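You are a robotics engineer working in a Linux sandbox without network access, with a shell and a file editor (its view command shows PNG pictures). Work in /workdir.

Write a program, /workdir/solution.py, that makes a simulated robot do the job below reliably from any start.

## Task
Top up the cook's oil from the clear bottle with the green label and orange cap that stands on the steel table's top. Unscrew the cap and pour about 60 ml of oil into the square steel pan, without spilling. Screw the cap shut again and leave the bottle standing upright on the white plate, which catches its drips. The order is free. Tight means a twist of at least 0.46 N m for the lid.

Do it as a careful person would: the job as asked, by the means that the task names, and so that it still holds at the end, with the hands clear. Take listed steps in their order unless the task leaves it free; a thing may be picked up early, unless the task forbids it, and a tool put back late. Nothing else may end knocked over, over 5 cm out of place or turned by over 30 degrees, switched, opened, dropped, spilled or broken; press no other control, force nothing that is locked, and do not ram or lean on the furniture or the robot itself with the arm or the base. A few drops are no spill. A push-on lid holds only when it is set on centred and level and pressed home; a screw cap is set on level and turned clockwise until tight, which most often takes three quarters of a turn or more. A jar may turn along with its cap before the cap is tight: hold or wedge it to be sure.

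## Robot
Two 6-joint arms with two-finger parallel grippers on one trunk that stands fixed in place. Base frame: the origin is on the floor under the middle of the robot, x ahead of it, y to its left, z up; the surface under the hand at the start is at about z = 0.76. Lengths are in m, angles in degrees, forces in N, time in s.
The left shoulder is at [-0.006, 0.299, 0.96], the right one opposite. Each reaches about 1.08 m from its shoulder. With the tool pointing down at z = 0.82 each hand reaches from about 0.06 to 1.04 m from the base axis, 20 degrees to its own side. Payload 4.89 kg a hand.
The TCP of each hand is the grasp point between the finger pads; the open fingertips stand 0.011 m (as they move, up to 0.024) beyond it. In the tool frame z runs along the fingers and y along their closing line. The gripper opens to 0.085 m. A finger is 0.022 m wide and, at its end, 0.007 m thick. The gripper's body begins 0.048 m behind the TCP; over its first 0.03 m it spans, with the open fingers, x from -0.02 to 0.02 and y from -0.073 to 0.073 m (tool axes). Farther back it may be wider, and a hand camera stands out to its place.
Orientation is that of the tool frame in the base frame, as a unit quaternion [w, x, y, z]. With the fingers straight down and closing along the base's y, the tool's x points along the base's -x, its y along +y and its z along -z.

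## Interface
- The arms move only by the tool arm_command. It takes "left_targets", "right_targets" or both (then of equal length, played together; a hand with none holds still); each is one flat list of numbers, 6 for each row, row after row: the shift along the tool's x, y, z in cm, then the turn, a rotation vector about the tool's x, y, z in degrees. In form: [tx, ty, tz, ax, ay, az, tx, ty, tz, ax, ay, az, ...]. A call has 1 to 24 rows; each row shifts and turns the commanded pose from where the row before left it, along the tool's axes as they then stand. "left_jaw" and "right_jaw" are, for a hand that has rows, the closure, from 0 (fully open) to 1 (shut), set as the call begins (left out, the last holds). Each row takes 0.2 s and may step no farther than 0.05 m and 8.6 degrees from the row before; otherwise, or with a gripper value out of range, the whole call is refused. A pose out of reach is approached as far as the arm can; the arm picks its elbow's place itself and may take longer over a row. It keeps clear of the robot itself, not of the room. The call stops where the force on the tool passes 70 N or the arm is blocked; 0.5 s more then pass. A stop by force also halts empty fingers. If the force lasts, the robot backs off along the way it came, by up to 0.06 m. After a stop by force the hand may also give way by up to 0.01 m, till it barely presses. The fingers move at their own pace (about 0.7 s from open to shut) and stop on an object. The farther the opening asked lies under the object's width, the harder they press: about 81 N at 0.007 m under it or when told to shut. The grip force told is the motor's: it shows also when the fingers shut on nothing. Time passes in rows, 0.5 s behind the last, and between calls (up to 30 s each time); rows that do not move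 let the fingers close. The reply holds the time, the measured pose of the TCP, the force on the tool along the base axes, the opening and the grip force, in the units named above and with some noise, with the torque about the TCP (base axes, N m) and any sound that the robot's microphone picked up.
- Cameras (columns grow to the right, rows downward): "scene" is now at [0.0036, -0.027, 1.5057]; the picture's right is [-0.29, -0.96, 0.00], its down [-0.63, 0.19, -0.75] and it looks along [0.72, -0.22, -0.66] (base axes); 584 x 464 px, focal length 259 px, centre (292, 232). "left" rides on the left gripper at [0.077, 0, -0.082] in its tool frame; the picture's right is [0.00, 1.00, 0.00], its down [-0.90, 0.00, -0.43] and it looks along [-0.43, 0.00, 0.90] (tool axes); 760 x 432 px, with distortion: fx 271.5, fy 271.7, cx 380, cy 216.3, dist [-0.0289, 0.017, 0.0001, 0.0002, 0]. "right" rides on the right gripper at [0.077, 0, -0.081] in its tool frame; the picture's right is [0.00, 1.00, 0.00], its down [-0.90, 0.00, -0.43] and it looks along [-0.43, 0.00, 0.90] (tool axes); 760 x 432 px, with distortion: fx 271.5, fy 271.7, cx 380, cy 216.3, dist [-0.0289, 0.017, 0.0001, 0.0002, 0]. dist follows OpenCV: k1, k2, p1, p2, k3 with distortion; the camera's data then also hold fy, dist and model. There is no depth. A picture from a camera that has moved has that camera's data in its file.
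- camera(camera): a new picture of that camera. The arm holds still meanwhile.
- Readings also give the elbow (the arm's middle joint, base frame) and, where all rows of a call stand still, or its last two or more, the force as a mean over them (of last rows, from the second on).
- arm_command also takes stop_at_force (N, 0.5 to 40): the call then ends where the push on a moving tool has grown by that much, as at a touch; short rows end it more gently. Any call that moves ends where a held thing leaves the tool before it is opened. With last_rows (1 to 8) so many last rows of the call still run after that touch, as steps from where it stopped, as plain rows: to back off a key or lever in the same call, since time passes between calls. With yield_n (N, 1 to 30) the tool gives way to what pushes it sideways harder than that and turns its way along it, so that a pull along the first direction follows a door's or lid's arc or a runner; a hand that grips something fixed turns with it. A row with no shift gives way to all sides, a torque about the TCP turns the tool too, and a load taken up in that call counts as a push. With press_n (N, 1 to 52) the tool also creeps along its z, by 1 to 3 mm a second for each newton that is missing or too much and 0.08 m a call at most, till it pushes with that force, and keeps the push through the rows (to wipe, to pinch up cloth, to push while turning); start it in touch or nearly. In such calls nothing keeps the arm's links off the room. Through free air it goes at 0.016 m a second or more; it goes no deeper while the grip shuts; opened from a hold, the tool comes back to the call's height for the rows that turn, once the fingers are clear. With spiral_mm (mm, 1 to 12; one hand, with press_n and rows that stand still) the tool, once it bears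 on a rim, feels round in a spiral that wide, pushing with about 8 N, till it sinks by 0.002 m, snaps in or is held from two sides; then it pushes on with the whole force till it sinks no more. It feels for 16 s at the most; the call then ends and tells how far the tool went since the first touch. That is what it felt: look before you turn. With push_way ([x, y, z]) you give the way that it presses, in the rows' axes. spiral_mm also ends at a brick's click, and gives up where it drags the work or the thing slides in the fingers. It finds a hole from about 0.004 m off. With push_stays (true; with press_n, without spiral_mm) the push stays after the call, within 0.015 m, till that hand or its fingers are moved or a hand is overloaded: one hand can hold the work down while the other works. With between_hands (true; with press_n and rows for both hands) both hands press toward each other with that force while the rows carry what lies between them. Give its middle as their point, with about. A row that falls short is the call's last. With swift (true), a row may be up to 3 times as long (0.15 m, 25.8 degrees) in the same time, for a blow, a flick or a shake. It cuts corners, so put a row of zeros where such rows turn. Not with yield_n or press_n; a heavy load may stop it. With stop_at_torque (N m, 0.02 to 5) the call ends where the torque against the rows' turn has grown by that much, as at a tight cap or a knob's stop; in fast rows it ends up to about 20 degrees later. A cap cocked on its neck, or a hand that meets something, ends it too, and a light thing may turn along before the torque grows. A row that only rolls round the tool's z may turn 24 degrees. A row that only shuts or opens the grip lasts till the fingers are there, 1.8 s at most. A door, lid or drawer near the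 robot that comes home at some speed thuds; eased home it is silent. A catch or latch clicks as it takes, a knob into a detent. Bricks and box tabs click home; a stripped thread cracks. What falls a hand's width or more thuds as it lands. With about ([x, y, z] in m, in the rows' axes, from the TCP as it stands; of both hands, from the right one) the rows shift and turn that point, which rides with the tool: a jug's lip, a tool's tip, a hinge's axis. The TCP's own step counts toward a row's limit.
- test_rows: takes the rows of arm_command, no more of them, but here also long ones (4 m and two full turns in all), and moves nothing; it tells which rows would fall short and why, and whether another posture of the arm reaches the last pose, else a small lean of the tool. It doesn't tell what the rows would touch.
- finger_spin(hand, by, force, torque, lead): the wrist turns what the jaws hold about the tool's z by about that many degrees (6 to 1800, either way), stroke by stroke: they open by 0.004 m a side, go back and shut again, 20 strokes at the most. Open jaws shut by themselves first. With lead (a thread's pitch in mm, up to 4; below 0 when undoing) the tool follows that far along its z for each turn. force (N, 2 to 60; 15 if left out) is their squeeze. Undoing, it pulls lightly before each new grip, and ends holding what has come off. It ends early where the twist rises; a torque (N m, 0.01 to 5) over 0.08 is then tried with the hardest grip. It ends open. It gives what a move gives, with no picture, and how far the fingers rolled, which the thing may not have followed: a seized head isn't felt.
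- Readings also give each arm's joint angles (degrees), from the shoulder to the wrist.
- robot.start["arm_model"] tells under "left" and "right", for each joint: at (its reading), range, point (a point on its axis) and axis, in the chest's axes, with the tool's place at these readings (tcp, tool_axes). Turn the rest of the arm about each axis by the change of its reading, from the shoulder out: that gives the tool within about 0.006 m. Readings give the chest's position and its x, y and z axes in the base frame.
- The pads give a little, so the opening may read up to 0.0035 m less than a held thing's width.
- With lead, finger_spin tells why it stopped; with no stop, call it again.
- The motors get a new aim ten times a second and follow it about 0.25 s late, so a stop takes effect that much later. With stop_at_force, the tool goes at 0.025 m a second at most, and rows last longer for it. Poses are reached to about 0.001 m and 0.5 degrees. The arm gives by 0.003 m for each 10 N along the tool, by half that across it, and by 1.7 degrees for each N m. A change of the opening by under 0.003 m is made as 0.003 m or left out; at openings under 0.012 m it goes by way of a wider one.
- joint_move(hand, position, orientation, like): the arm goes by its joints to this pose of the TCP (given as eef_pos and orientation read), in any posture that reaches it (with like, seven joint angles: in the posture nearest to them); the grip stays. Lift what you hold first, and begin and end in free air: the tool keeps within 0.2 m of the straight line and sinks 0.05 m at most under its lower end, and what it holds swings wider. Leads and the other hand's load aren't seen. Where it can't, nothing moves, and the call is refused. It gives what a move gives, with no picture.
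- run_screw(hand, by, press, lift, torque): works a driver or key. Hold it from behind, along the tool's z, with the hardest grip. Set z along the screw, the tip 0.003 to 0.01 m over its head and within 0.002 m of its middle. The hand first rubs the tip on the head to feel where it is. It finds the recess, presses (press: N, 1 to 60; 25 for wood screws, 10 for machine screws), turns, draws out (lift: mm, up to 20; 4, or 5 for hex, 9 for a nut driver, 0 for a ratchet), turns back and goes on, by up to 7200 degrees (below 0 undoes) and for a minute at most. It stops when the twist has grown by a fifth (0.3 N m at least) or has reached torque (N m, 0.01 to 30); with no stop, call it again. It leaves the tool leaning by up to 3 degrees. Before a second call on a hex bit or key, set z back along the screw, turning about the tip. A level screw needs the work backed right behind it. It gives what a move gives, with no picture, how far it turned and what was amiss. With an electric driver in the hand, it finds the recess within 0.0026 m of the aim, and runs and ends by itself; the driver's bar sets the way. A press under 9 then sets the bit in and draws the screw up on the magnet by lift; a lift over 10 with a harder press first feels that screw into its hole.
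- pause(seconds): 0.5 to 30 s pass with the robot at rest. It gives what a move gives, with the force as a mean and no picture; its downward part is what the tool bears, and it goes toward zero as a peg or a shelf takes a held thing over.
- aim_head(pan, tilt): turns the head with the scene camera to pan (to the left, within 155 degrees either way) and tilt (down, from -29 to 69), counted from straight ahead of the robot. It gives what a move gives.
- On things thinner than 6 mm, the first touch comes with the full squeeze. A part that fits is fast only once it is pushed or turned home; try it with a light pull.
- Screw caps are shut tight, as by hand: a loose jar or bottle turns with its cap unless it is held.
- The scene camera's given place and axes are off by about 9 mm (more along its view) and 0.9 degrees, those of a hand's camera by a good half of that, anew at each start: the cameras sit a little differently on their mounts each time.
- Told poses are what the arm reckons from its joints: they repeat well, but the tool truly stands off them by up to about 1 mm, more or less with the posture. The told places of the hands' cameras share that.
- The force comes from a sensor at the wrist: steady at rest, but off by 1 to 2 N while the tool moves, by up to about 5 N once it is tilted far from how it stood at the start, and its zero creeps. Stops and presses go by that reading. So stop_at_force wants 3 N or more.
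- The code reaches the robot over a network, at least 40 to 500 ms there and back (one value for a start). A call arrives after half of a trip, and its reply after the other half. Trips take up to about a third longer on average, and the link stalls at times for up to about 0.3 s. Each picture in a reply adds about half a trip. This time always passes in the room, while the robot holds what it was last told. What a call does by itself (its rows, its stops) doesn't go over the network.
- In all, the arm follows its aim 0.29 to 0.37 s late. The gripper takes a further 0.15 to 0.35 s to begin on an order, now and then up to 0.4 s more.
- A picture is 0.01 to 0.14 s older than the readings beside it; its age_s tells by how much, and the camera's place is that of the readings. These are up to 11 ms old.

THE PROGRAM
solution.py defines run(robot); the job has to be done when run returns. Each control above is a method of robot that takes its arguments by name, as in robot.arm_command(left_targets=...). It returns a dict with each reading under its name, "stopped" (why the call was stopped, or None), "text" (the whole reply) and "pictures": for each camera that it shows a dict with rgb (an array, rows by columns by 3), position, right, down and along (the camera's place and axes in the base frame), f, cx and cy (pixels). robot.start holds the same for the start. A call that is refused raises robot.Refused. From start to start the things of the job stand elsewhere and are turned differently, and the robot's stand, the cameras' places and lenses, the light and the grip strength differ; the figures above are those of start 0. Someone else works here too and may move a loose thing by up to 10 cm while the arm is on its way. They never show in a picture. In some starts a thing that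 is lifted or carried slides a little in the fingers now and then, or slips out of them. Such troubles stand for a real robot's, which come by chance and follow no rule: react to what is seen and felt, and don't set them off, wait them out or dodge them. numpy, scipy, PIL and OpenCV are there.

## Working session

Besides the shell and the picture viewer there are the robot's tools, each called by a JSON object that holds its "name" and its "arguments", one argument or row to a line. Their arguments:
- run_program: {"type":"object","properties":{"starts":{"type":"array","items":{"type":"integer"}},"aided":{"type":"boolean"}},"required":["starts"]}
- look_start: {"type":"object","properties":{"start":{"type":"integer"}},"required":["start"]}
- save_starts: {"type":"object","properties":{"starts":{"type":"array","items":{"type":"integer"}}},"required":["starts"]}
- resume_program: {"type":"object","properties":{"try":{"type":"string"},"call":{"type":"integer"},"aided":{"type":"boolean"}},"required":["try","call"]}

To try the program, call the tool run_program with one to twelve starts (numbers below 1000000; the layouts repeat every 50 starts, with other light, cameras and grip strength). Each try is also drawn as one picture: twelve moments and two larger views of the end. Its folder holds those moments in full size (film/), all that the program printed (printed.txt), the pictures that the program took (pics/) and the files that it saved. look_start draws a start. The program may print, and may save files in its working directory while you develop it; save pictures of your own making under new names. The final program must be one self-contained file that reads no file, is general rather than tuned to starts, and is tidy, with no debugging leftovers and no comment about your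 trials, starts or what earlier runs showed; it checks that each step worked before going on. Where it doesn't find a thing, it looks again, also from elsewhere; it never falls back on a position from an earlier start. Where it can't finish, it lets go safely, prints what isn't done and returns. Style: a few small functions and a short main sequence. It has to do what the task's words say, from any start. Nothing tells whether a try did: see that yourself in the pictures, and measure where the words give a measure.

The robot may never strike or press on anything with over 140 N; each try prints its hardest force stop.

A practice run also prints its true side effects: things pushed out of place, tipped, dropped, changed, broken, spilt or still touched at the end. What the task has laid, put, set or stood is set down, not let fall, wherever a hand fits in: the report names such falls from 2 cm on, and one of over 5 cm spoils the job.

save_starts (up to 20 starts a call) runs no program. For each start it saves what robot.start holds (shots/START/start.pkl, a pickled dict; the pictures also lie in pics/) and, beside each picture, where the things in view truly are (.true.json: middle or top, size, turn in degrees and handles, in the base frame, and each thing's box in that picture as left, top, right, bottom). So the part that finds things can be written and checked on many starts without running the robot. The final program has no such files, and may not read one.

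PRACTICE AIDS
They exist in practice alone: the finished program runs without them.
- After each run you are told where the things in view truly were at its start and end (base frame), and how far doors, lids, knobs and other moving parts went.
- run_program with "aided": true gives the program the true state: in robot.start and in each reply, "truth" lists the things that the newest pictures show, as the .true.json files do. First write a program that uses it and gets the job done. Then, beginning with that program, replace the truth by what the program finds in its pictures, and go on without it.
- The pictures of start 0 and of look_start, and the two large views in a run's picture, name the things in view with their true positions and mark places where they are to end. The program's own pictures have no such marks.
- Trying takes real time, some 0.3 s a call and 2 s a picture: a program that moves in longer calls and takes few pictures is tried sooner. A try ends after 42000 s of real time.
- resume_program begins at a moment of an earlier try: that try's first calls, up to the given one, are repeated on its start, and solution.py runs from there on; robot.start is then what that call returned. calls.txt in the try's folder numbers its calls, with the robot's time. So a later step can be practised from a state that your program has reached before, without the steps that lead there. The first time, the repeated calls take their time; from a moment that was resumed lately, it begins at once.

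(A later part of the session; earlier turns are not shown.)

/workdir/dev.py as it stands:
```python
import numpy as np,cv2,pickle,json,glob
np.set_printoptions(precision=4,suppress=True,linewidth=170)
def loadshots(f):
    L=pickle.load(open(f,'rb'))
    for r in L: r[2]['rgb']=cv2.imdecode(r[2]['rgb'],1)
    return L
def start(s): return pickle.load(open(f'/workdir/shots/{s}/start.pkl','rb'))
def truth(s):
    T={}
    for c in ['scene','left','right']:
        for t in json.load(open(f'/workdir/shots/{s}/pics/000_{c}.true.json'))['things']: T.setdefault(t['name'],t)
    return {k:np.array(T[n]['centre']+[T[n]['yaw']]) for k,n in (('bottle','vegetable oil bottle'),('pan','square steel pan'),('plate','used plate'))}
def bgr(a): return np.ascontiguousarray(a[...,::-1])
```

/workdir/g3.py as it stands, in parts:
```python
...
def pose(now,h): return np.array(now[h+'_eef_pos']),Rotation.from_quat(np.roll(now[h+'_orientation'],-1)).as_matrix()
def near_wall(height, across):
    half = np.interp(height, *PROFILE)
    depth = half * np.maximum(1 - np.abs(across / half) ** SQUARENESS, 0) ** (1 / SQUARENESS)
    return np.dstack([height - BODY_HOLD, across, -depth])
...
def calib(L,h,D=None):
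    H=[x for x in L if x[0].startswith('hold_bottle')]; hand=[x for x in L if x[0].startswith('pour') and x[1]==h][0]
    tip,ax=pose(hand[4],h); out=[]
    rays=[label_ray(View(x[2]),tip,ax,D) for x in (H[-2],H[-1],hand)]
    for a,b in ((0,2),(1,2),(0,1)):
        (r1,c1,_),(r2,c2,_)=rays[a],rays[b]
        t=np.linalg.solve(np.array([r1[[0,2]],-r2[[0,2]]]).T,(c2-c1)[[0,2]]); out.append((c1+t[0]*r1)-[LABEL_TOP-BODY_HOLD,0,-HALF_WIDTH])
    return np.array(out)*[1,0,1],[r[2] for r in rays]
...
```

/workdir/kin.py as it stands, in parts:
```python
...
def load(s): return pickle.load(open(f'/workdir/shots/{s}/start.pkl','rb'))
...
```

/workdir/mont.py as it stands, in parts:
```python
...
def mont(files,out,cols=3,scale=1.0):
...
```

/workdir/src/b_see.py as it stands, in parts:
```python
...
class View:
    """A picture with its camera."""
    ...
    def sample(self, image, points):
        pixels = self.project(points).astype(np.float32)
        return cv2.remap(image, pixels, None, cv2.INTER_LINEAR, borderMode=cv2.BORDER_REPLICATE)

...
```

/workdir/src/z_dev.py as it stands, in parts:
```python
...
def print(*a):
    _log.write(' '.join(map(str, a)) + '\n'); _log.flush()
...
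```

View /workdir/start0/pics/000_scene.png

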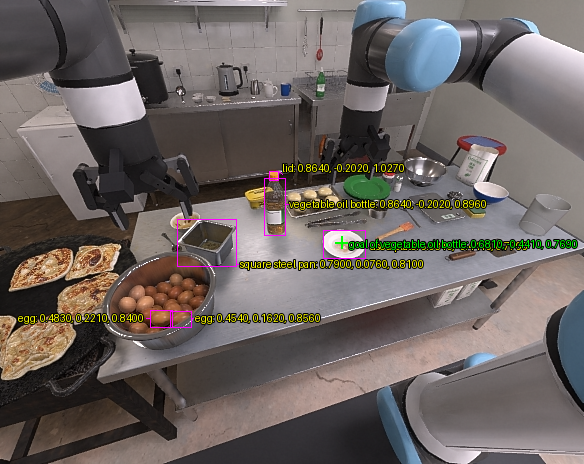

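```bash
cd /workdir; cat mont.py; python3 g4.py | sed -n '19,36p'; ls runs; cat data/r10/1.txt | cut -c1-190 | head -150
```

```text
import sys,cv2,numpy as np
def mont(files,out,cols=3,scale=1.0):
    ims=[cv2.imread(f) if isinstance(f,str) else f for f in files]
    ims=[cv2.resize(i,None,fx=scale,fy=scale,interpolation=cv2.INTER_AREA if scale<1 else cv2.INTER_CUBIC) for i in ims]
    h=max(i.shape[0] for i in ims);w=max(i.shape[1] for i in ims)
    rows=(len(ims)+cols-1)//cols
    M=np.zeros((rows*h,cols*w,3),np.uint8)
    for k,i in enumerate(ims):
        M[k//cols*h:k//cols*h+i.shape[0],k%cols*w:k%cols*w+i.shape[1]]=i
    cv2.imwrite(out,M)
if __name__=='__main__':
    mont(sys.argv[4:],sys.argv[1],int(sys.argv[2]),float(sys.argv[3]))
cyl
   r11/5 204 pre 58:-45 66:-23 66:-23 78:-3 79:1 80:2  post 86:3 66:21
   r11/10 255 pre 58:-6 66:6 66:1 79:-1 79:4 80:-3  post 86:-2 66:-264
   r11/3 285 pre 83:-1 84:1  post 90:-4
   r10/0 66 pre 58:-20 66:7 74:-7 77:-3 78:-3 79:9 80:4  post 78:-1 61:17 69:-6
   r10/1 68 pre 58:-67 66:-31 74:-25 78:3 78:4 79:-4 80:7 80:7 81:9  post 77:-4 62:53 70:18
   r10/3 73 pre 81:4 83:0 84:-5  post 83:-24
   r10/5 56 pre 58:-35 66:-11 74:-12 78:-12 79:1 80:10 81:4 81:8  post 78:4 62:29 70:6
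   r10/8 83 pre 58:-57 66:-26 74:-11 77:-6 77:-2 78:3 79:5 79:4 80:6  post 76:-5 60:45 68:10
lin
   r11/5 204 pre 58:142 66:83 66:81 78:0 79:0 80:-1  post 86:-6 66:-5
   r11/10 255 pre 58:162 66:101 66:93 79:1 79:4 80:-5  post 86:-23 66:-359
   r11/3 285 pre 83:-1 84:1  post 90:-36
   r10/0 66 pre 58:210 66:137 74:20 77:-3 78:-9 79:-1 80:-7  post 78:4 61:-125 69:-66
   r10/1 68 pre 58:135 66:84 74:4 78:6 78:3 79:-9 80:-2 80:-2 81:-1  post 77:-4 62:-67 70:-38
   r10/3 73 pre 81:4 83:0 84:-4  post 83:-29
   r10/5 56 pre 58:150 66:90 74:10 78:-11 79:-2 80:5 81:-3 81:-0  post 78:3 62:-79 70:-38
   r10/8 83 pre 58:158 66:99 74:19 77:-1 77:5 78:-1 79:-3 79:-9 80:-10  post 76:-4 60:-90 68:-58
003_start0
004_start0
005_start0
006_start0
007_start0
008_start0
008_start1
008_start10
008_start13
008_start15
008_start18
008_start23
008_start25
008_start29
008_start3
008_start5
008_start8
009_start0
009_start13
009_start5
010_start0
010_start1
010_start10
010_start3
010_start5
010_start8
011_start10
011_start3
011_start5
  #1 1.5 arm l survey<__init__<run [0.4193, 0.2006, 1.2704] F [-0.7, -0.2, 0.1] w 0.0852 0.1  ["left joints allow a turn about the tool's z of: [190.0, -160.0]"]
  #2 cam left survey<__init__<run [0] ('bottle', [1.011, -0.016, 0.896], 178.0, 0) ('el pan', [0.84, 0.126, 0.81], -124.0, 0) (' plate', [0.764, -0.177, 0.77], -10.0, 0)
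  #3 2.7 arm r survey<__init__<run [0.4199, -0.2004, 1.2696] F [-0.6, -0.5, -2.2] w 0.0852 0.0  ["right joints allow a turn about the tool's z of: [160.0, -190.0]"]
  #4 cam right survey<__init__<run [1] ('bottle', [1.011, -0.016, 0.896], 178.0, 0) ('el pan', [0.84, 0.126, 0.81], -124.0, 0) (' plate', [0.764, -0.177, 0.77], -10.0, 0)
  #5 4.4 arm l survey<__init__<run [0.4998, 0.2001, 1.2698] F [-1.8, 0.5, 0.5] w 0.0852 0.1  ["left joints allow a turn about the tool's z of: [180.0, -160.0]"]
  #6 cam left survey<__init__<run [2] ('bottle', [1.011, -0.016, 0.896], 178.0, 0) ('el pan', [0.84, 0.126, 0.81], -124.0, 0) (' plate', [0.764, -0.177, 0.77], -10.0, 0)
  #7 5.8 arm r survey<__init__<run [0.5002, -0.1992, 1.2701] F [-1.3, -0.7, -2.6] w 0.0852 0.2  ["right joints allow a turn about the tool's z of: [160.0, -180.0]"]
  #8 cam right survey<__init__<run [3] ('bottle', [1.011, -0.016, 0.896], 178.0, 0) ('el pan', [0.84, 0.126, 0.81], -124.0, 0) (' plate', [0.764, -0.177, 0.77], -10.0, 0)
scene [ 1.0234 -0.0169] [0.84  0.124] [ 0.772 -0.176] [ 0.576 -0.064] 45
  #9 11.5 arm l park<take_by_cap<carry [0.4508, 0.3001, 1.2598] F [-0.5, 0.2, 0.3] w 0.0852 0.0  ["left joints allow a turn about the tool's z of: [170.0, -170.0]"]
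  #10 14.6 arm r grip_cap<take_by_cap<carry [0.8858, -0.0741, 1.1967] F [-2.7, -0.4, -5.3] w 0.0852 0.1  ["right joints allow a turn about the tool's z of: [180.0, -170.0]"]
  #11 cam right grip_cap<take_by_cap<carry [4] ('bottle', [1.011, -0.016, 0.896], 178.0, 0) ('el pan', [0.84, 0.126, 0.81], -124.0, 0) (' plate', [0.764, -0.177, 0.77], -10.0, 0) ('lid', [1.
  #12 16.2 arm r sight_cap<grip_cap<take_by_cap [0.9584, -0.036, 1.0683] F [-2.3, -0.4, -5.2] w 0.0852 0.0  ["right joints allow a turn about the tool's z of: [180.0, -170.0]"]
  #13 cam right sight_cap<grip_cap<take_by_cap [5] ('bottle', [1.011, -0.016, 0.896], 178.0, 0) ('el pan', [0.84, 0.126, 0.81], -124.0, 0) (' plate', [0.764, -0.177, 0.77], -10.0, 0) ('lid',
  #14 17.2 arm r sight_cap<grip_cap<take_by_cap [0.9584, -0.0362, 1.0676] F [-2.2, -0.3, -5.8] w 0.0852 0.0  ["right joints allow a turn about the tool's z of: [180.0, -170.0]"]
sight [ 1.0406 -0.0006]
  #15 18.2 arm l park<take_by_cap<carry [0.4505, 0.3, 1.2597] F [-0.4, 0.6, 0.5] w 0.0852 0.1  ["left joints allow a turn about the tool's z of: [170.0, -170.0]"]
  #16 19.8 arm r grip_cap<take_by_cap<carry [0.8886, -0.0658, 1.1678] F [-2.1, -0.3, -6.1] w 0.0852 0.1  ["right joints allow a turn about the tool's z of: [180.0, -170.0]"]
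  #17 cam right grip_cap<take_by_cap<carry [6] ('bottle', [1.011, -0.016, 0.896], 178.0, 0) ('el pan', [0.84, 0.126, 0.81], -124.0, 0) (' plate', [0.764, -0.177, 0.77], -10.0, 0) ('lid', [1.
  #18 20.8 arm l park<take_by_cap<carry [0.45, 0.2999, 1.2599] F [-0.9, 0.1, 0.3] w 0.0852 0.1  ["left joints allow a turn about the tool's z of: [170.0, -170.0]"]
  #19 22.0 arm r grip_cap<take_by_cap<carry [0.8851, -0.0685, 1.194] F [-1.9, -0.3, -5.7] w 0.0852 0.0  ["right joints allow a turn about the tool's z of: [180.0, -170.0]"]
  #20 cam right grip_cap<take_by_cap<carry [7] ('bottle', [1.011, -0.016, 0.896], 178.0, 0) ('el pan', [0.84, 0.126, 0.81], -124.0, 0) (' plate', [0.764, -0.177, 0.77], -10.0, 0) ('lid', [1.
  #21 23.6 arm r sight_cap<grip_cap<take_by_cap [0.9573, -0.0364, 1.0679] F [-2.6, -0.5, -5.7] w 0.0852 0.1  ["right joints allow a turn about the tool's z of: [180.0, -170.0]"]
  #22 cam right sight_cap<grip_cap<take_by_cap [8] ('bottle', [1.011, -0.016, 0.896], 178.0, 0) ('el pan', [0.84, 0.126, 0.81], -124.0, 0) (' plate', [0.764, -0.177, 0.77], -10.0, 0) ('lid',
  #23 24.6 arm r sight_cap<grip_cap<take_by_cap [0.9572, -0.0366, 1.0675] F [-2.4, -0.5, -5.6] w 0.0852 0.1  ["right joints allow a turn about the tool's z of: [180.0, -170.0]"]
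sight [ 1.0237 -0.0078]
  #24 25.8 arm r grip_cap<take_by_cap<carry [0.9805, -0.0265, 1.0548] F [-2.1, -0.2, -5.3] w 0.0852 0.1  ["right joints allow a turn about the tool's z of: [180.0, -170.0]"]
  #25 28.7 arm r grip_cap<take_by_cap<carry [1.0214, -0.0091, 1.03] F [-2.1, -0.4, -5.8] w 0.0852 0.1  ["right joints allow a turn about the tool's z of: [180.0, -170.0]"]
  #26 31.2 arm r jaw<grip_cap<take_by_cap [1.0214, -0.0089, 1.0305] F [-1.7, -1.7, -3.3] w 0.0355 64.3  ["right joints allow a turn about the tool's z of: [180.0, -170.0]"]
  #27 33.1 arm r carry<run [1.0215, -0.0086, 1.1096] F [-2.4, 0.1, -13.8] w 0.0355 64.5  ["right joints allow a turn about the tool's z of: [180.0, -170.0]"]
  #28 34.2 pause weigh<carry<run [-0.4, 0.2, 0.12] [-2.32, 0.02, -13.88] 
weight 13.88 lift 0.08 right 30
  #29 cam right carry<run [9] ('bottle', [1.011, -0.014, 0.976], 178.0, 0) ('el pan', [0.84, 0.126, 0.81], -124.0, 0) (' plate', [0.764, -0.177, 0.77], -10.0, 0) ('lid', [1.011, -0.013, 1.10
  #30 37.6 arm r carry<run [0.8047, -0.0626, 1.1104] F [-2.3, -0.2, -13.9] w 0.0355 64.3  ["right joints allow a turn about the tool's z of: [180.0, -160.0]"]
  #31 40.7 arm r carry<run [0.5737, -0.0647, 1.1104] F [-1.6, 0.2, -13.6] w 0.0355 64.4  ["right joints allow a turn about the tool's z of: [180.0, -160.0]"]
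  #32 cam right carry<run [10] ('bottle', [0.564, -0.073, 0.977], -171.0, 1) ('el pan', [0.84, 0.126, 0.81], -124.0, 0) (' plate', [0.764, -0.177, 0.77], -10.0, 0) ('lid', [0.564, -0.071, 1.
  #33 44.7 arm r set_down<carry<run [0.5736, -0.0658, 1.0623] F [-1.9, 0.2, -13.6] w 0.0355 64.5  ["right joints allow a turn about the tool's z of: [180.0, -160.0]"]
  #34 48.0 arm r set_down<carry<run [0.5734, -0.0652, 1.0303] F [-2.3, 0.0, -13.2] w 0.0355 64.8 stopped in row 13 (right hand): the force on the tool changed by as much as was asked; the co
set down 0.0006749999999999812 stopped in row 13 (right hand): the force on the tool changed by as much as was asked; the commanded pose now lies on the row's line, as far along as the tool 
  #35 50.1 arm r jaw<carry<run [0.5737, -0.0652, 1.0303] F [-2.3, 0.1, -5.7] w 0.0848 0.0  ["right joints allow a turn about the tool's z of: [180.0, -160.0]"]
  #36 51.8 arm r carry<run [0.5168, -0.1046, 1.07] F [-1.7, 0.2, -5.8] w 0.0848 0.0  ["right joints allow a turn about the tool's z of: [180.0, -160.0]"]
  #37 cam right carry<run [11] ('bottle', [0.565, -0.075, 0.896], -171.0, 0) ('el pan', [0.84, 0.126, 0.81], -124.0, 0) (' plate', [0.764, -0.177, 0.77], -10.0, 0) ('lid', [0.565, -0.075, 1.
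  #38 52.8 arm l park<hold_bottle<run [0.45, 0.2999, 1.26] F [-0.7, 0.0, 0.5] w 0.0852 0.0  ["left joints allow a turn about the tool's z of: [170.0, -170.0]"]
  #39 54.1 arm r park<hold_bottle<run [0.4973, -0.1182, 1.1799] F [-2.1, 0.0, -6.1] w 0.0848 0.0  ["right joints allow a turn about the tool's z of: [180.0, -160.0]"]
  #40 56.8 arm r park<hold_bottle<run [0.4502, -0.2996, 1.2601] F [0.2, -0.1, 0.1] w 0.0848 0.1  ["right joints allow a turn about the tool's z of: [170.0, -170.0]"]
  #41 60.1 joi r swing<hold_bottle<run [0.4768, -0.1631, 1.1855] F [-2.4, 1.8, -6.8] w 0.0848 0.0  
  #42 63.4 arm r hold_bottle<run [0.477, -0.1626, 0.8847] F [-2.0, 1.8, -6.6] w 0.0848 0.0  ["right joints allow a turn about the tool's z of: [170.0, -170.0]"]
  #43 66.4 arm l grip_cap<hold_bottle<run [0.5782, -0.0631, 1.1398] F [-0.7, 0.8, 0.4] w 0.0852 0.1  ["left joints allow a turn about the tool's z of: [160.0, -180.0]"]
  #44 cam left grip_cap<hold_bottle<run [12] ('bottle', [0.565, -0.075, 0.896], -171.0, 0) ('el pan', [0.84, 0.126, 0.81], -124.0, 0) (' plate', [0.764, -0.177, 0.77], -10.0, 0) ('lid', [0.5
  #45 67.4 arm l sight_cap<grip_cap<hold_bottle [0.5707, -0.083, 1.1164] F [-0.9, 0.4, 0.0] w 0.0852 0.1  ["left joints allow a turn about the tool's z of: [160.0, -180.0]"]
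  #46 cam left sight_cap<grip_cap<hold_bottle [13] ('bottle', [0.565, -0.075, 0.896], -171.0, 0) ('el pan', [0.84, 0.126, 0.81], -124.0, 0) (' plate', [0.764, -0.177, 0.77], -10.0, 0) ('lid'
  #47 70.6 arm l sight_cap<grip_cap<hold_bottle [0.5706, -0.0829, 1.1163] F [0.1, 1.1, 0.8] w 0.0852 0.1  ["left joints allow a turn about the tool's z of: [250.0, -90.0]"]
  #48 cam left sight_cap<grip_cap<hold_bottle [14] ('bottle', [0.565, -0.075, 0.896], -171.0, 0) ('el pan', [0.84, 0.126, 0.81], -124.0, 0) (' plate', [0.764, -0.177, 0.77], -10.0, 0) ('lid'
  #49 76.3 arm l sight_cap<grip_cap<hold_bottle [0.5707, -0.0828, 1.1165] F [-0.2, 0.5, 0.8] w 0.0852 0.1  ["left joints allow a turn about the tool's z of: [70.0, -270.0]"]
  #50 cam left sight_cap<grip_cap<hold_bottle [15] ('bottle', [0.565, -0.075, 0.896], -171.0, 0) ('el pan', [0.84, 0.126, 0.81], -124.0, 0) (' plate', [0.764, -0.177, 0.77], -10.0, 0) ('lid'
  #51 79.5 arm l sight_cap<grip_cap<hold_bottle [0.5707, -0.0828, 1.1168] F [-0.7, 0.1, 0.2] w 0.0852 0.0  ["left joints allow a turn about the tool's z of: [160.0, -180.0]"]
sight [ 0.5713 -0.0826] [ 0.5706 -0.0694] [ 0.5582 -0.0828]
  #52 80.8 arm l grip_cap<hold_bottle<run [0.5648, -0.0761, 1.0908] F [-0.9, 0.5, 0.5] w 0.0852 0.1  ["left joints allow a turn about the tool's z of: [160.0, -180.0]"]
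  #53 83.5 arm l grip_cap<hold_bottle<run [0.5645, -0.076, 1.0406] F [-0.4, 0.2, 0.0] w 0.0852 0.1  ["left joints allow a turn about the tool's z of: [160.0, -180.0]"]
  #54 85.8 arm l jaw<grip_cap<hold_bottle [0.564, -0.0758, 1.0405] F [1.0, 0.3, 0.7] w 0.036 63.1  ["left joints allow a turn about the tool's z of: [160.0, -180.0]"]
  #55 86.8 arm r hold_bottle<run [0.4654, -0.1749, 0.8849] F [-2.1, 1.9, -6.7] w 0.0848 0.0  ["right joints allow a turn about the tool's z of: [170.0, -170.0]"]
  #56 cam right hold_bottle<run [16] ('bottle', [0.564, -0.076, 0.897], -171.0, 0) ('el pan', [0.84, 0.126, 0.81], -124.0, 0) (' plate', [0.764, -0.177, 0.77], -10.0, 0) ('lid', [0.564, -0.0
turn 11.834669262891984 45
  #57 89.4 arm l hold_bottle<run [0.5641, -0.0762, 1.0403] F [-0.6, 0.3, 0.2] w 0.036 62.4  ["left joints allow a turn about the tool's z of: [190.0, -150.0]"]
  #58 cam right hold_bottle<run [17] ('bottle', [0.563, -0.076, 0.896], -139.0, 0) ('el pan', [0.84, 0.126, 0.81], -124.0, 0) (' plate', [0.764, -0.177, 0.77], -10.0, 0) ('lid', [0.563, -0.0
turn 42.77365725661741 45
  #59 91.0 arm r hold_bottle<run [0.5152, -0.1258, 0.8849] F [-2.2, 1.9, -6.4] w 0.0848 0.0  ["right joints allow a turn about the tool's z of: [170.0, -170.0]"]
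  #60 cam right hold_bottle<run [18] ('bottle', [0.563, -0.076, 0.896], -139.0, 0) ('el pan', [0.84, 0.126, 0.81], -124.0, 0) (' plate', [0.764, -0.177, 0.77], -10.0, 0) ('lid', [0.563, -0.0
  #61 94.7 arm r hold_bottle<run [0.5639, -0.0767, 0.8851] F [-2.2, 1.1, -6.8] w 0.0848 0.0  ["right joints allow a turn about the tool's z of: [170.0, -170.0]"]
  #62 97.4 arm r jaw<hold_bottle<run [0.5637, -0.077, 0.8849] F [-4.9, -0.8, -6.2] w 0.0703 42.0  ["right joints allow a turn about the tool's z of: [170.0, -170.0]"]
body width 0.0703 42.0
  #63 121.8 fin l unscrew<run [0.5655, -0.0753, 1.049] F [-0.4, 0.2, -0.3] w 0.036 65.0 it has come off its thread and is still held ['fingers rolled: -310.0', 'strokes: 3']
unscrew it has come off its thread and is still held -310.0
  #64 123.7 arm l unscrew<run [0.5655, -0.0751, 1.0987] F [-0.6, 0.6, 0.1] w 0.036 64.8  ["left joints allow a turn about the tool's z of: [320.0, -20.0]"]
  #65 124.8 arm l sight_ring<unscrew<run [0.5533, -0.053, 1.0981] F [0.0, -0.2, 0.5] w 0.036 64.5  ["left joints allow a turn about the tool's z of: [320.0, -20.0]"]
  #66 cam left sight_ring<unscrew<run [19] ('bottle', [0.565, -0.075, 0.897], -139.0, 0) ('el pan', [0.84, 0.126, 0.81], -124.0, 0) (' plate', [0.764, -0.177, 0.77], -10.0, 0) ('lid', [0.553
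ring 0.36502016
  #67 129.2 arm l pour<run [0.5527, -0.0532, 1.0989] F [-0.2, 0.5, 0.0] w 0.036 64.5  ["left joints allow a turn about the tool's z of: [180.0, -160.0]"]
  #68 131.6 arm l pour<run [0.6822, 0.1838, 1.1801] F [-1.3, 1.0, 0.1] w 0.036 65.5  ["left joints allow a turn about the tool's z of: [160.0, -180.0]"]
  #69 cam left pour<run [20] ('bottle', [0.565, -0.075, 0.897], -139.0, 0) ('el pan', [0.84, 0.126, 0.81], -124.0, 0) (' plate', [0.764, -0.177, 0.77], -10.0, 0) ('lid', [0.687, 0.182, 1.168
pan [ 0.5638 -0.0766] 30
  #70 cam right pour<run [21] ('bottle', [0.565, -0.075, 0.897], -139.0, 0) ('el pan', [0.84, 0.126, 0.81], -124.0, 0) (' plate', [0.764, -0.177, 0.77], -10.0, 0) ('lid', [0.687, 0.182, 1.16
  #71 133.9 arm r pour<run [0.5642, -0.0762, 0.9497] F [-1.9, 1.5, -15.2] w 0.0696 37.8  ["right joints allow a turn about the tool's z of: [170.0, -170.0]"]
  #72 137.3 arm r pour<run [0.6643, -0.2504, 0.95] F [-2.4, 1.1, -14.8] w 0.0696 37.8  ["right joints allow a turn about the tool's z of: [170.0, -170.0]"]
  #73 cam right pour<run [22] ('bottle', [0.666, -0.249, 0.962], -154.0, 0) ('el pan', [0.84, 0.126, 0.81], -124.0, 0) (' plate', [0.764, -0.177, 0.77], -10.0, 0) ('lid', [0.687, 0.182, 1.16
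  #74 141.1 arm r meter<pour<run [0.6305, -0.1912, 0.949] F [-2.1, 1.5, -14.9] w 0.0696 39.1  ["right joints allow a turn about the tool's z of: [220.0, -120.0]"]
  #75 142.1 pause weigh<meter<pour [-0.86, 0.79, 0.19] [-2.34, 1.24, -15.0] 
  #76 cam right gauge<meter<pour [23] ('bottle', [0.628, -0.182, 0.957], -153.0, 50) ('el pan', [0.84, 0.126, 0.81], -124.0, 0) (' plate', [0.764, -0.177, 0.77], -10.0, 0) ('lid', [0.687, 0.
gauge tilt 50.15 level 24.8 lip 86.7 ml 861
  #77 143.6 arm r meter<pour<run [0.6355, -0.2008, 0.9506] F [-2.2, 1.1, -14.7] w 0.0696 38.4  ["right joints allow a turn about the tool's z of: [230.0, -110.0]"]
  #78 144.7 pause weigh<meter<pour [-0.85, 0.78, 0.21] [-2.11, 1.12, -14.97] 
  #79 cam right gauge<meter<pour [24] ('bottle', [0.632, -0.191, 0.957], -152.0, 58) ('el pan', [0.84, 0.126, 0.81], -124.0, 0) (' plate', [0.764, -0.177, 0.77], -10.0, 0) ('lid', [0.687, 0.
gauge tilt 57.81 level 24.0 lip 69.1 ml 885
  #80 146.3 arm r meter<pour<run [0.6395, -0.2079, 0.9496] F [-2.1, 1.2, -14.6] w 0.0696 39.1  ["right joints allow a turn about the tool's z of: [240.0, -100.0]"]
  #81 147.3 pause weigh<meter<pour [-0.87, 0.8, 0.21] [-2.27, 1.49, -14.57] 
  #82 cam right gauge<meter<pour [25] ('bottle', [0.636, -0.198, 0.955], -152.0, 66) ('el pan', [0.84, 0.126, 0.81], -124.0, 0) (' plate', [0.764, -0.177, 0.77], -10.0, 0) ('lid', [0.687, 0.
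gauge tilt 66.22 level 20.1 lip 50.1 ml 886
  #83 148.8 arm r meter<pour<run [0.6423, -0.213, 0.95] F [-2.2, 1.2, -14.5] w 0.0696 39.0  ["right joints allow a turn about the tool's z of: [250.0, -100.0]"]
  #84 149.8 pause weigh<meter<pour [-0.89, 0.8, 0.2] [-2.2, 1.26, -14.77] 
  #85 cam right gauge<meter<pour [26] ('bottle', [0.638, -0.202, 0.953], -151.0, 74) ('el pan', [0.84, 0.126, 0.81], -124.0, 0) (' plate', [0.764, -0.177, 0.77], -10.0, 0) ('lid', [0.687, 0.
gauge tilt 73.84 level 16.1 lip 30.2 ml 872
  #86 151.1 arm r meter<pour<run [0.6435, -0.2139, 0.9502] F [-2.2, 1.4, -14.9] w 0.0696 39.0  ["right joints allow a turn about the tool's z of: [250.0, -90.0]"]
  #87 152.2 pause weigh<meter<pour [-0.9, 0.8, 0.19] [-2.16, 1.28, -14.69] 
  #88 cam right gauge<meter<pour [27] ('bottle', [0.639, -0.203, 0.953], -151.0, 78) ('el pan', [0.84, 0.126, 0.81], -124.0, 0) (' plate', [0.764, -0.177, 0.77], -10.0, 0) ('lid', [0.687, 0.
gauge tilt 77.67 level 16.7 lip 21.3 ml 891
  #89 153.2 arm r meter<pour<run [0.6435, -0.215, 0.9495] F [-2.3, 1.0, -14.8] w 0.0696 39.4  ["right joints allow a turn about the tool's z of: [250.0, -90.0]"]
  #90 154.3 pause weigh<meter<pour [-0.88, 0.81, 0.21] [-2.29, 1.11, -14.89] 
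  #91 155.3 pause weigh<meter<pour [-0.89, 0.81, 0.2] [-2.31, 1.13, -14.88] 
  #92 cam right gauge<meter<pour [28] ('bottle', [0.639, -0.204, 0.952], -151.0, 78) ('el pan', [0.84, 0.126, 0.81], -124.0, 0) (' plate', [0.764, -0.177, 0.77], -10.0, 0) ('lid', [0.687, 0.
gauge tilt 78.28 level 16.6 lip 19.2 ml 891
flow 1.1 felt 0 poured 0
  #93 156.4 arm r meter<pour<run [0.6435, -0.214, 0.9504] F [-2.7, 1.0, -14.9] w 0.0696 39.1  ["right joints allow a turn about the tool's z of: [250.0, -90.0]"]
  #94 157.4 pause weigh<meter<pour [-0.86, 0.78, 0.2] [-2.55, 1.1, -14.86] 
  #95 158.5 pause weigh<meter<pour [-0.86, 0.8, 0.19] [-2.57, 1.08, -14.87] 
  #96 cam right gauge<meter<pour [29] ('bottle', [0.639, -0.203, 0.953], -151.0, 79) ('el pan', [0.84, 0.126, 0.81], -124.0, 0) (' plate', [0.764, -0.177, 0.77], -10.0, 0) ('lid', [0.687, 0.
gauge tilt 79.01 level 16.0 lip 17.2 ml 883
flow -1.1 felt 0 poured 8
  #97 159.6 arm r meter<pour<run [0.6438, -0.2153, 0.9496] F [-2.3, 0.8, -15.1] w 0.0696 39.2  ["right joints allow a turn about the tool's z of: [250.0, -90.0]"]
  #98 160.6 pause weigh<meter<pour [-0.85, 0.78, 0.15] [-1.98, 0.88, -14.9] 
  #99 161.7 pause weigh<meter<pour [-0.86, 0.82, 0.17] [-1.83, 0.96, -14.76] 
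  #100 cam right gauge<meter<pour [30] ('bottle', [0.639, -0.204, 0.952], -150.0, 80) ('el pan', [0.84, 0.126, 0.81], -124.0, 0) (' plate', [0.764, -0.177, 0.77], -10.0, 0) ('lid', [0.687, 0
gauge tilt 80.15 level 16.3 lip 15.1 ml 889
flow 14.8 felt 16 poured 2
  #101 162.8 pause weigh<meter<pour [-0.85, 0.82, 0.16] [-1.82, 0.94, -14.8] 
  #102 163.9 pause weigh<meter<pour [-0.86, 0.8, 0.15] [-1.82, 0.98, -14.79] 
  #103 cam right gauge<meter<pour [31] ('bottle', [0.639, -0.204, 0.952], -150.0, 80) ('el pan', [0.84, 0.126, 0.81], -124.0, 0) (' plate', [0.764, -0.177, 0.77], -10.0, 0) ('lid', [0.687, 0
gauge tilt 80.15 level 16.3 lip 15.1 ml 889
flow 1.1 felt 16 poured 2
  #104 165.2 arm r meter<pour<run [0.6434, -0.2145, 0.9499] F [-1.3, 1.0, -15.0] w 0.0696 39.8  ["right joints allow a turn about the tool's z of: [250.0, -90.0]"]
  #105 166.2 pause weigh<meter<pour [-0.85, 0.79, 0.13] [-1.67, 0.96, -14.82] 
  #106 167.3 pause weigh<meter<pour [-0.87, 0.76, 0.14] [-1.68, 0.96, -14.83] 
  #107 cam right gauge<meter<pour [32] ('bottle', [0.639, -0.204, 0.952], -151.0, 81) ('el pan', [0.84, 0.126, 0.81], -124.0, 0) (' plate', [0.764, -0.177, 0.77], -10.0, 0) ('lid', [0.687, 0
gauge tilt 80.56 level 16.3 lip 13.0 ml 889
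flow -1.1 felt 16 poured 2
  #108 168.5 arm r meter<pour<run [0.6436, -0.2146, 0.9503] F [-1.9, 1.2, -15.0] w 0.0696 39.2  ["right joints allow a turn about the tool's z of: [250.0, -90.0]"]
  #109 169.6 pause weigh<meter<pour [-0.87, 0.8, 0.14] [-1.86, 1.11, -14.93] 
  #110 170.7 pause weigh<meter<pour [-0.84, 0.81, 0.11] [-1.88, 1.06, -14.81] 
  #111 cam right gauge<meter<pour [33] ('bottle', [0.639, -0.204, 0.952], -151.0, 82) ('el pan', [0.84, 0.126, 0.81], -124.0, 0) (' plate', [0.764, -0.177, 0.77], -10.0, 0) ('lid', [0.687, 0
gauge tilt 81.63 level 15.4 lip 11.0 ml 874
flow 12.7 felt 29 poured 17
  #112 171.8 pause weigh<meter<pour [-0.85, 0.83, 0.14] [-1.92, 1.08, -14.77] 
  #113 172.9 pause weigh<meter<pour [-0.88, 0.84, 0.12] [-1.91, 1.03, -14.74] 
  #114 cam right gauge<meter<pour [34] ('bottle', [0.639, -0.204, 0.952], -151.0, 82) ('el pan', [0.84, 0.126, 0.81], -124.0, 0) (' plate', [0.764, -0.177, 0.77], -10.0, 0) ('lid', [0.687, 0
gauge tilt 81.63 level 15.0 lip 11.0 ml 868
flow 3.2 felt 29 poured 24
  #115 174.1 pause weigh<meter<pour [-0.86, 0.84, 0.12] [-1.87, 1.02, -14.69] 
  #116 175.1 pause weigh<meter<pour [-0.85, 0.83, 0.12] [-1.87, 1.02, -14.67] 
  #117 cam right gauge<meter<pour [35] ('bottle', [0.639, -0.204, 0.952], -151.0, 82) ('el pan', [0.84, 0.126, 0.81], -124.0, 0) (' plate', [0.764, -0.177, 0.77], -10.0, 0) ('lid', [0.687, 0
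gauge tilt 81.63 level 14.4 lip 11.0 ml 857
flow 2.1 felt 29 poured 34
```

```bash
cd /workdir; python3 - <<'E'
import pickle,numpy as np
out=pickle.load(open('data/lv.pkl','rb'))
for f,v,R in out:
    print(f,v,' '.join(f'{t:.1f}:{l*1000:.1f}({q:.2f})' for t,q,l,s in R[:22] if t>72))
from dev import *
L=loadshots('data/r10/3.pkl')
print(L[25][3])
from mont import mont
ims=[]
for f in ('r10/3','r10/1','r10/5'):
    L=loadshots(f'data/{f}.pkl'); G=[x for x in L if x[0].startswith('gauge')]
    for g in (G[3],G[4],G[6]): ims.append(bgr(g[2]['rgb']))
mont(ims,'v/m.png',3,0.7)
E
```

```text
r11/5 204 78.1:13.6(0.29) 78.1:13.6(0.29) 78.1:13.6(0.28) 79.0:13.6(0.27) 79.0:13.7(0.26) 79.0:13.7(0.27) 79.8:13.5(0.31) 79.8:13.5(0.31) 79.8:13.5(0.31) 81.3:13.8(0.29) 81.3:13.5(0.28) 81.3:13.6(0.28) 81.3:12.9(0.29) 81.3:12.8(0.30)
r11/10 255 78.7:10.3(0.19) 78.7:10.3(0.18) 78.7:10.3(0.19) 79.3:10.5(0.18) 79.3:10.5(0.18) 79.3:10.5(0.19) 80.4:10.0(0.18) 80.4:10.1(0.19) 80.4:10.0(0.19) 81.7:9.6(0.20) 81.7:8.8(0.18) 81.7:8.5(0.17) 81.7:7.9(0.16) 81.7:7.6(0.15)
r11/3 285 82.6:2.7(0.13) 82.6:2.7(0.13) 82.6:2.7(0.13) 83.5:2.8(0.15) 83.5:2.8(0.15) 83.5:2.8(0.15) 84.5:2.4(0.16) 84.6:2.1(0.15) 84.6:2.0(0.14) 85.7:1.0(0.16) 85.7:0.1(0.15) 85.7:-0.4(0.13) 85.7:-1.1(0.18) 85.7:-1.8(0.18)
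r10/0 66 74.0:17.6(0.12) 77.4:16.3(0.18) 78.2:16.0(0.18) 79.2:16.4(0.16) 79.5:16.1(0.18) 80.6:15.1(0.18) 81.3:13.4(0.20) 81.3:13.3(0.18) 81.3:12.4(0.19) 77.6:12.5(0.19)
r10/1 68 73.8:16.6(0.19) 77.7:16.7(0.27) 78.3:16.6(0.31) 79.0:15.9(0.31) 80.1:16.3(0.30) 80.1:16.3(0.30) 80.6:16.3(0.29) 81.6:15.4(0.29) 81.6:15.0(0.29) 81.6:14.4(0.32) 82.1:13.7(0.30) 82.1:13.1(0.31) 77.4:12.7(0.23)
r10/3 73 73.9:5.6(0.04) 80.8:3.3(0.06) 83.3:3.0(0.12) 83.8:2.8(0.12) 84.7:2.6(0.16) 84.7:2.4(0.14) 84.7:2.2(0.15) 85.6:1.1(0.15) 85.6:0.8(0.14) 86.5:-0.7(0.13) 75.1:2.5(0.04) 82.7:0.5(0.08)
r10/5 56 74.1:13.8(0.27) 77.9:12.6(0.27) 79.2:13.1(0.23) 79.9:13.5(0.27) 80.5:13.0(0.27) 81.3:13.2(0.27) 82.1:11.9(0.25) 82.1:11.8(0.26) 82.1:11.4(0.26) 83.5:9.9(0.25) 78.0:9.8(0.27)
r10/8 83 73.9:19.1(0.22) 76.6:18.0(0.20) 76.6:18.3(0.19) 77.9:18.0(0.22) 78.6:17.9(0.23) 79.4:17.5(0.25) 80.2:17.4(0.28) 81.2:16.5(0.25) 81.2:15.8(0.25) 81.2:15.7(0.25) 81.7:14.9(0.25) 81.7:14.7(0.26) 82.4:13.7(0.26) 76.1:13.5(0.20)
[{'name': 'vegetable oil bottle', 'centre': [0.566, -0.115, 0.951], 'size': [0.08, 0.08, 0.273], 'yaw': -133.0, 'tilt': 84, 'foot_top_z': [0.886, 1.016]}, {'name': 'square steel pan', 'centre': [0.69, 0.176, 0.81], 'size': [0.169, 0.153, 0.1], 'yaw': -124.0, 'tilt': 0, 'foot_top_z': [0.76, 0.86]}, {'name': 'used plate', 'centre': [0.589, -0.17, 0.77], 'size': [0.17, 0.167, 0.02], 'yaw': -97.0, 'tilt': 0, 'foot_top_z': [0.76, 0.78]}, {'name': 'lid', 'centre': [0.526, 0.234, 1.168], 'size': [0.037, 0.037, 0.018], 'yaw': 151.0, 'tilt': 20, 'foot_top_z': [1.153, 1.184]}]
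```

View /workdir/v/m.png

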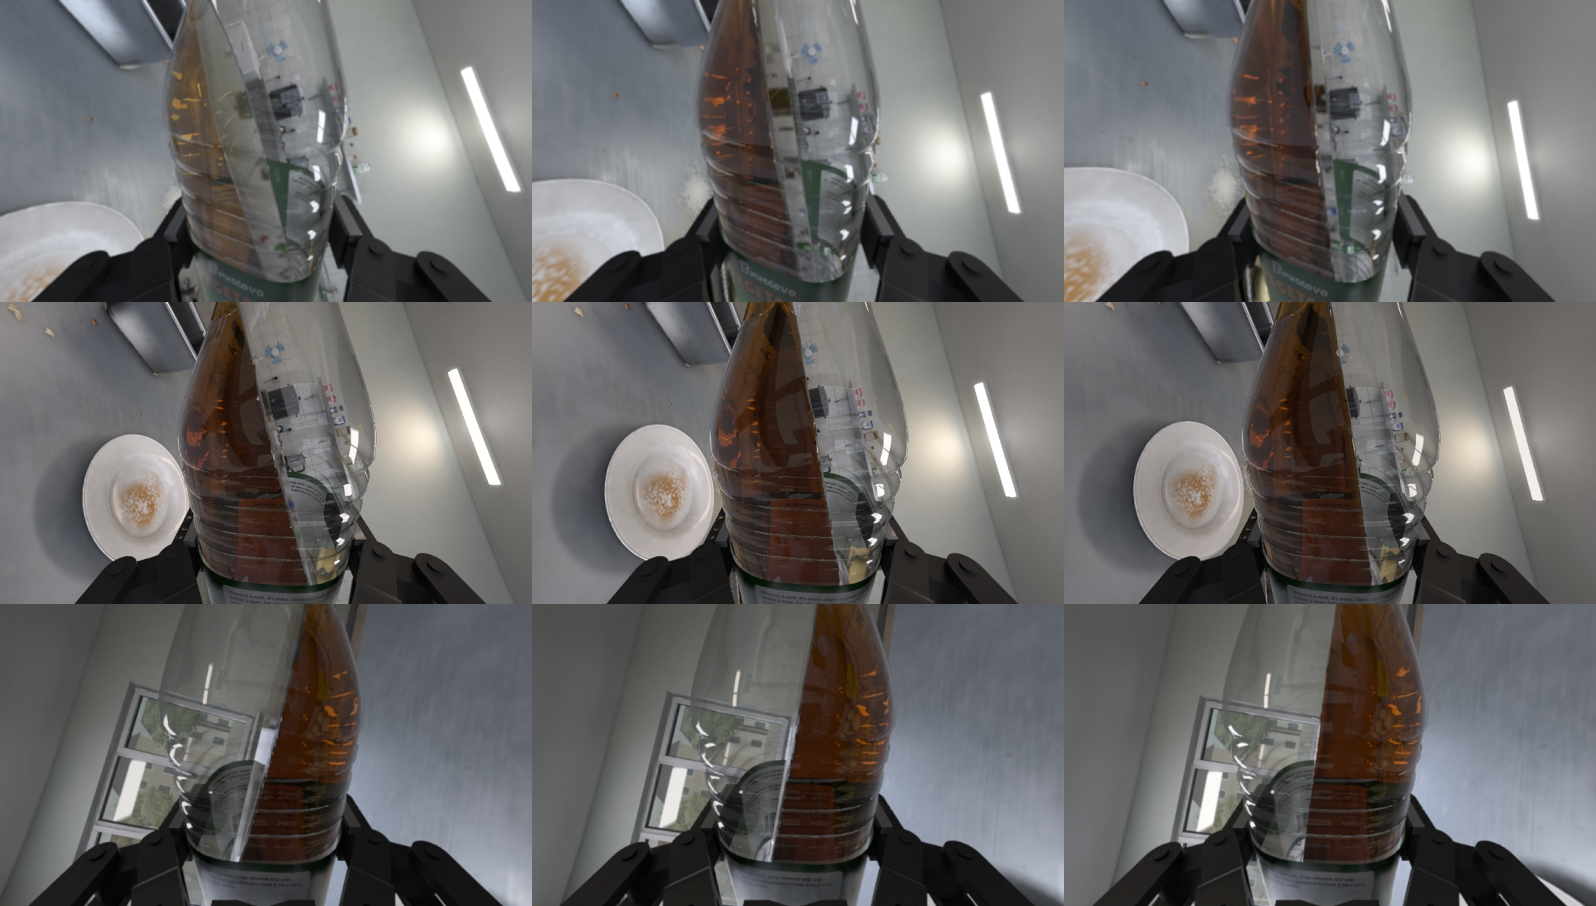

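```bash
cd /workdir; cat > g5.py <<'E'
from g3 import *
def lev(view, tip, axes, feat):
    height, across = np.meshgrid(np.arange(0.142, 0.205, 0.001), np.arange(-0.026, 0.026, 0.0001), indexing="ij")
    wall = near_wall(height, across) @ axes.T
    r, g, b = cv2.split(view.sample(view.rgb.astype(np.float32), tip + wall))
    amber = feat(r,g,b)
    levels = np.arange(-0.02, 0.03, 0.00005); best=(0,0,0,0)
    for slope in np.linspace(-0.03,0.03,9):
        count, total = (np.convolve(np.histogram(wall[..., 2]+slope*(height-0.173), levels, weights=w)[0], np.ones(20), "same") for w in (None, amber))
        mean = total / np.maximum(count, 1)
        step = np.where(np.minimum(np.roll(count, 10), np.roll(count, -10)) > 400, np.roll(mean, 10) - np.roll(mean, -10), 0)
        j=step.argmax(); other=step.copy(); other[max(j-25,0):j+25]=0
        best=max(best,(step.max(),levels[j],slope,other.max()))
    return best
F={'rb':lambda r,g,b:np.clip((r-b)/(r+b+10),0,1),'rg':lambda r,g,b:2*np.clip((r-g)/(r+g+10),0,1),'both':lambda r,g,b:np.clip((r-g)/(r+g+10),0,1)+np.clip((r-b)/(r+b+10),0,1)/2}
for f in ('r10/3','r11/3','r11/10','r10/0','r10/5','r10/1'):
    L=loadshots(f'data/{f}.pkl'); h='left' if f[4:] in ('5','8') else 'right'
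    off,q=calib(L,h); o=off[0]*[0,0,1]
    G=[(View(x[2]),*pose(x[4],h)) for x in L if x[0].startswith('gauge')]; G=[g for g in G if g[2][2,0]<0.3]
    if len(G)>15: G=G[:18:3]+G[-3:]
    print(f)
    for n,ft in F.items():
        R=[lev(v,t+a@o,a,ft) for v,t,a in G]
        print('  ',n,' '.join(f'{np.degrees(np.arccos(g[2][2,0])):.0f}:{r[1]*1000:.1f}({r[0]*100:.0f}/{r[3]*100:.0f})' for r,g in zip(R,G)))
E
python3 g5.py
```

```text
r10/3
   rb 74:5.6(4/2) 81:3.3(6/4) 83:3.0(12/3) 84:2.8(12/2) 85:2.6(16/2) 85:2.4(14/2) 85:2.2(15/2) 86:1.1(15/2) 86:0.8(14/2) 86:-0.7(13/2) 75:2.5(4/3) 83:0.5(8/3)
   rg 74:5.5(4/2) 81:3.1(11/4) 83:3.0(16/4) 84:2.7(16/3) 85:2.6(20/3) 85:2.3(18/3) 85:2.2(19/3) 86:1.0(20/2) 86:0.7(19/2) 86:-0.8(17/3) 75:2.4(4/3) 83:0.4(13/2)
   both 74:5.5(4/2) 81:3.2(8/4) 83:3.0(14/3) 84:2.7(14/3) 85:2.6(18/3) 85:2.4(16/3) 85:2.2(17/3) 86:1.1(17/2) 86:0.7(16/2) 86:-0.7(15/2) 75:2.4(4/3) 83:0.4(11/2)
r11/3
   rb 83:2.7(13/5) 84:2.8(15/6) 85:2.4(16/5) 86:1.0(16/5) 86:-1.1(18/4) 85:-1.3(19/5) 90:-11.2(21/7) 90:-11.4(25/3) 90:-11.4(24/3)
   rg 83:2.7(17/6) 84:2.9(17/8) 85:2.4(20/7) 86:1.0(19/7) 86:-1.1(22/6) 85:-1.3(25/6) 90:-11.1(27/6) 90:-11.4(31/3) 90:-11.5(30/3)
   both 83:2.7(15/6) 84:2.9(16/7) 85:2.4(18/6) 86:1.0(18/6) 86:-1.1(20/5) 85:-1.3(22/6) 90:-11.1(24/6) 90:-11.4(28/3) 90:-11.5(27/3)
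r11/10
   rb 79:10.3(19/5) 79:10.5(18/5) 80:10.0(18/6) 82:9.6(20/6) 82:7.9(16/6) 81:7.8(15/6) 86:-2.1(13/8) 86:-2.8(15/7) 86:-2.9(18/6)
   rg 79:10.3(24/6) 79:10.5(23/6) 80:10.0(24/7) 82:9.7(26/7) 82:7.9(20/7) 81:7.8(18/7) 86:-2.1(16/10) 86:-2.9(19/8) 86:-2.9(21/9)
   both 79:10.3(21/6) 79:10.5(20/6) 80:10.0(21/7) 82:9.7(23/6) 82:7.9(18/6) 81:7.8(16/6) 86:-2.1(15/9) 86:-2.9(17/7) 86:-2.9(20/7)
r10/0
   rb 74:17.6(12/4) 77:16.3(18/5) 78:16.0(18/5) 79:16.4(16/5) 80:16.1(18/5) 81:15.1(18/3) 81:13.4(20/4) 81:13.3(18/4) 81:12.4(19/4) 78:12.5(19/4)
   rg 74:17.6(17/5) 77:16.3(25/5) 78:16.1(25/5) 79:16.3(21/5) 80:16.0(23/5) 81:14.8(19/3) 81:13.4(27/3) 81:13.2(24/3) 81:12.4(26/4) 78:12.5(26/4)
   both 74:17.6(14/4) 77:16.3(22/5) 78:16.1(22/5) 79:16.3(19/5) 80:16.1(21/5) 81:15.0(18/3) 81:13.4(23/3) 81:13.2(21/3) 81:12.4(23/3) 78:12.5(23/4)
r10/5
   rb 74:13.8(27/5) 78:12.6(27/7) 79:13.1(23/6) 80:13.5(27/6) 81:13.0(27/6) 81:13.2(27/5) 82:11.9(25/5) 82:11.8(26/5) 82:11.4(26/5) 84:9.9(25/6) 78:9.8(27/6)
   rg 74:13.9(31/4) 78:12.7(31/5) 79:13.1(29/5) 80:13.5(33/6) 81:13.1(33/5) 81:13.2(33/4) 82:12.0(31/4) 82:11.8(31/4) 82:11.4(31/4) 84:10.0(31/5) 78:9.9(31/5)
   both 74:13.8(29/4) 78:12.6(29/6) 79:13.1(26/6) 80:13.5(30/6) 81:13.1(30/6) 81:13.2(30/5) 82:12.0(28/4) 82:11.8(28/4) 82:11.4(28/4) 84:9.9(28/5) 78:9.8(29/6)
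r10/1
   rb 74:16.6(19/2) 78:16.7(27/3) 78:16.6(31/4) 79:15.9(31/4) 80:16.3(30/4) 80:16.3(30/4) 81:16.3(29/4) 82:15.4(29/4) 82:15.0(29/4) 82:14.4(32/5) 82:13.7(30/5) 82:13.1(31/5) 77:12.7(23/3)
   rg 74:16.6(25/3) 78:16.6(31/4) 78:16.5(24/6) 79:15.8(26/6) 80:16.3(21/11) 80:16.2(20/11) 81:16.3(19/12) 82:15.4(20/10) 82:15.0(19/10) 82:14.4(23/10) 82:13.7(21/11) 82:13.1(25/9) 77:12.7(29/3)
   both 74:16.6(22/3) 78:16.6(29/3) 78:16.6(27/4) 79:15.9(29/4) 80:16.3(25/5) 80:16.2(25/5) 81:16.3(24/6) 82:15.4(24/6) 82:15.0(24/6) 82:14.4(27/5) 82:13.7(26/5) 82:13.1(28/5) 77:12.7(26/3)
```

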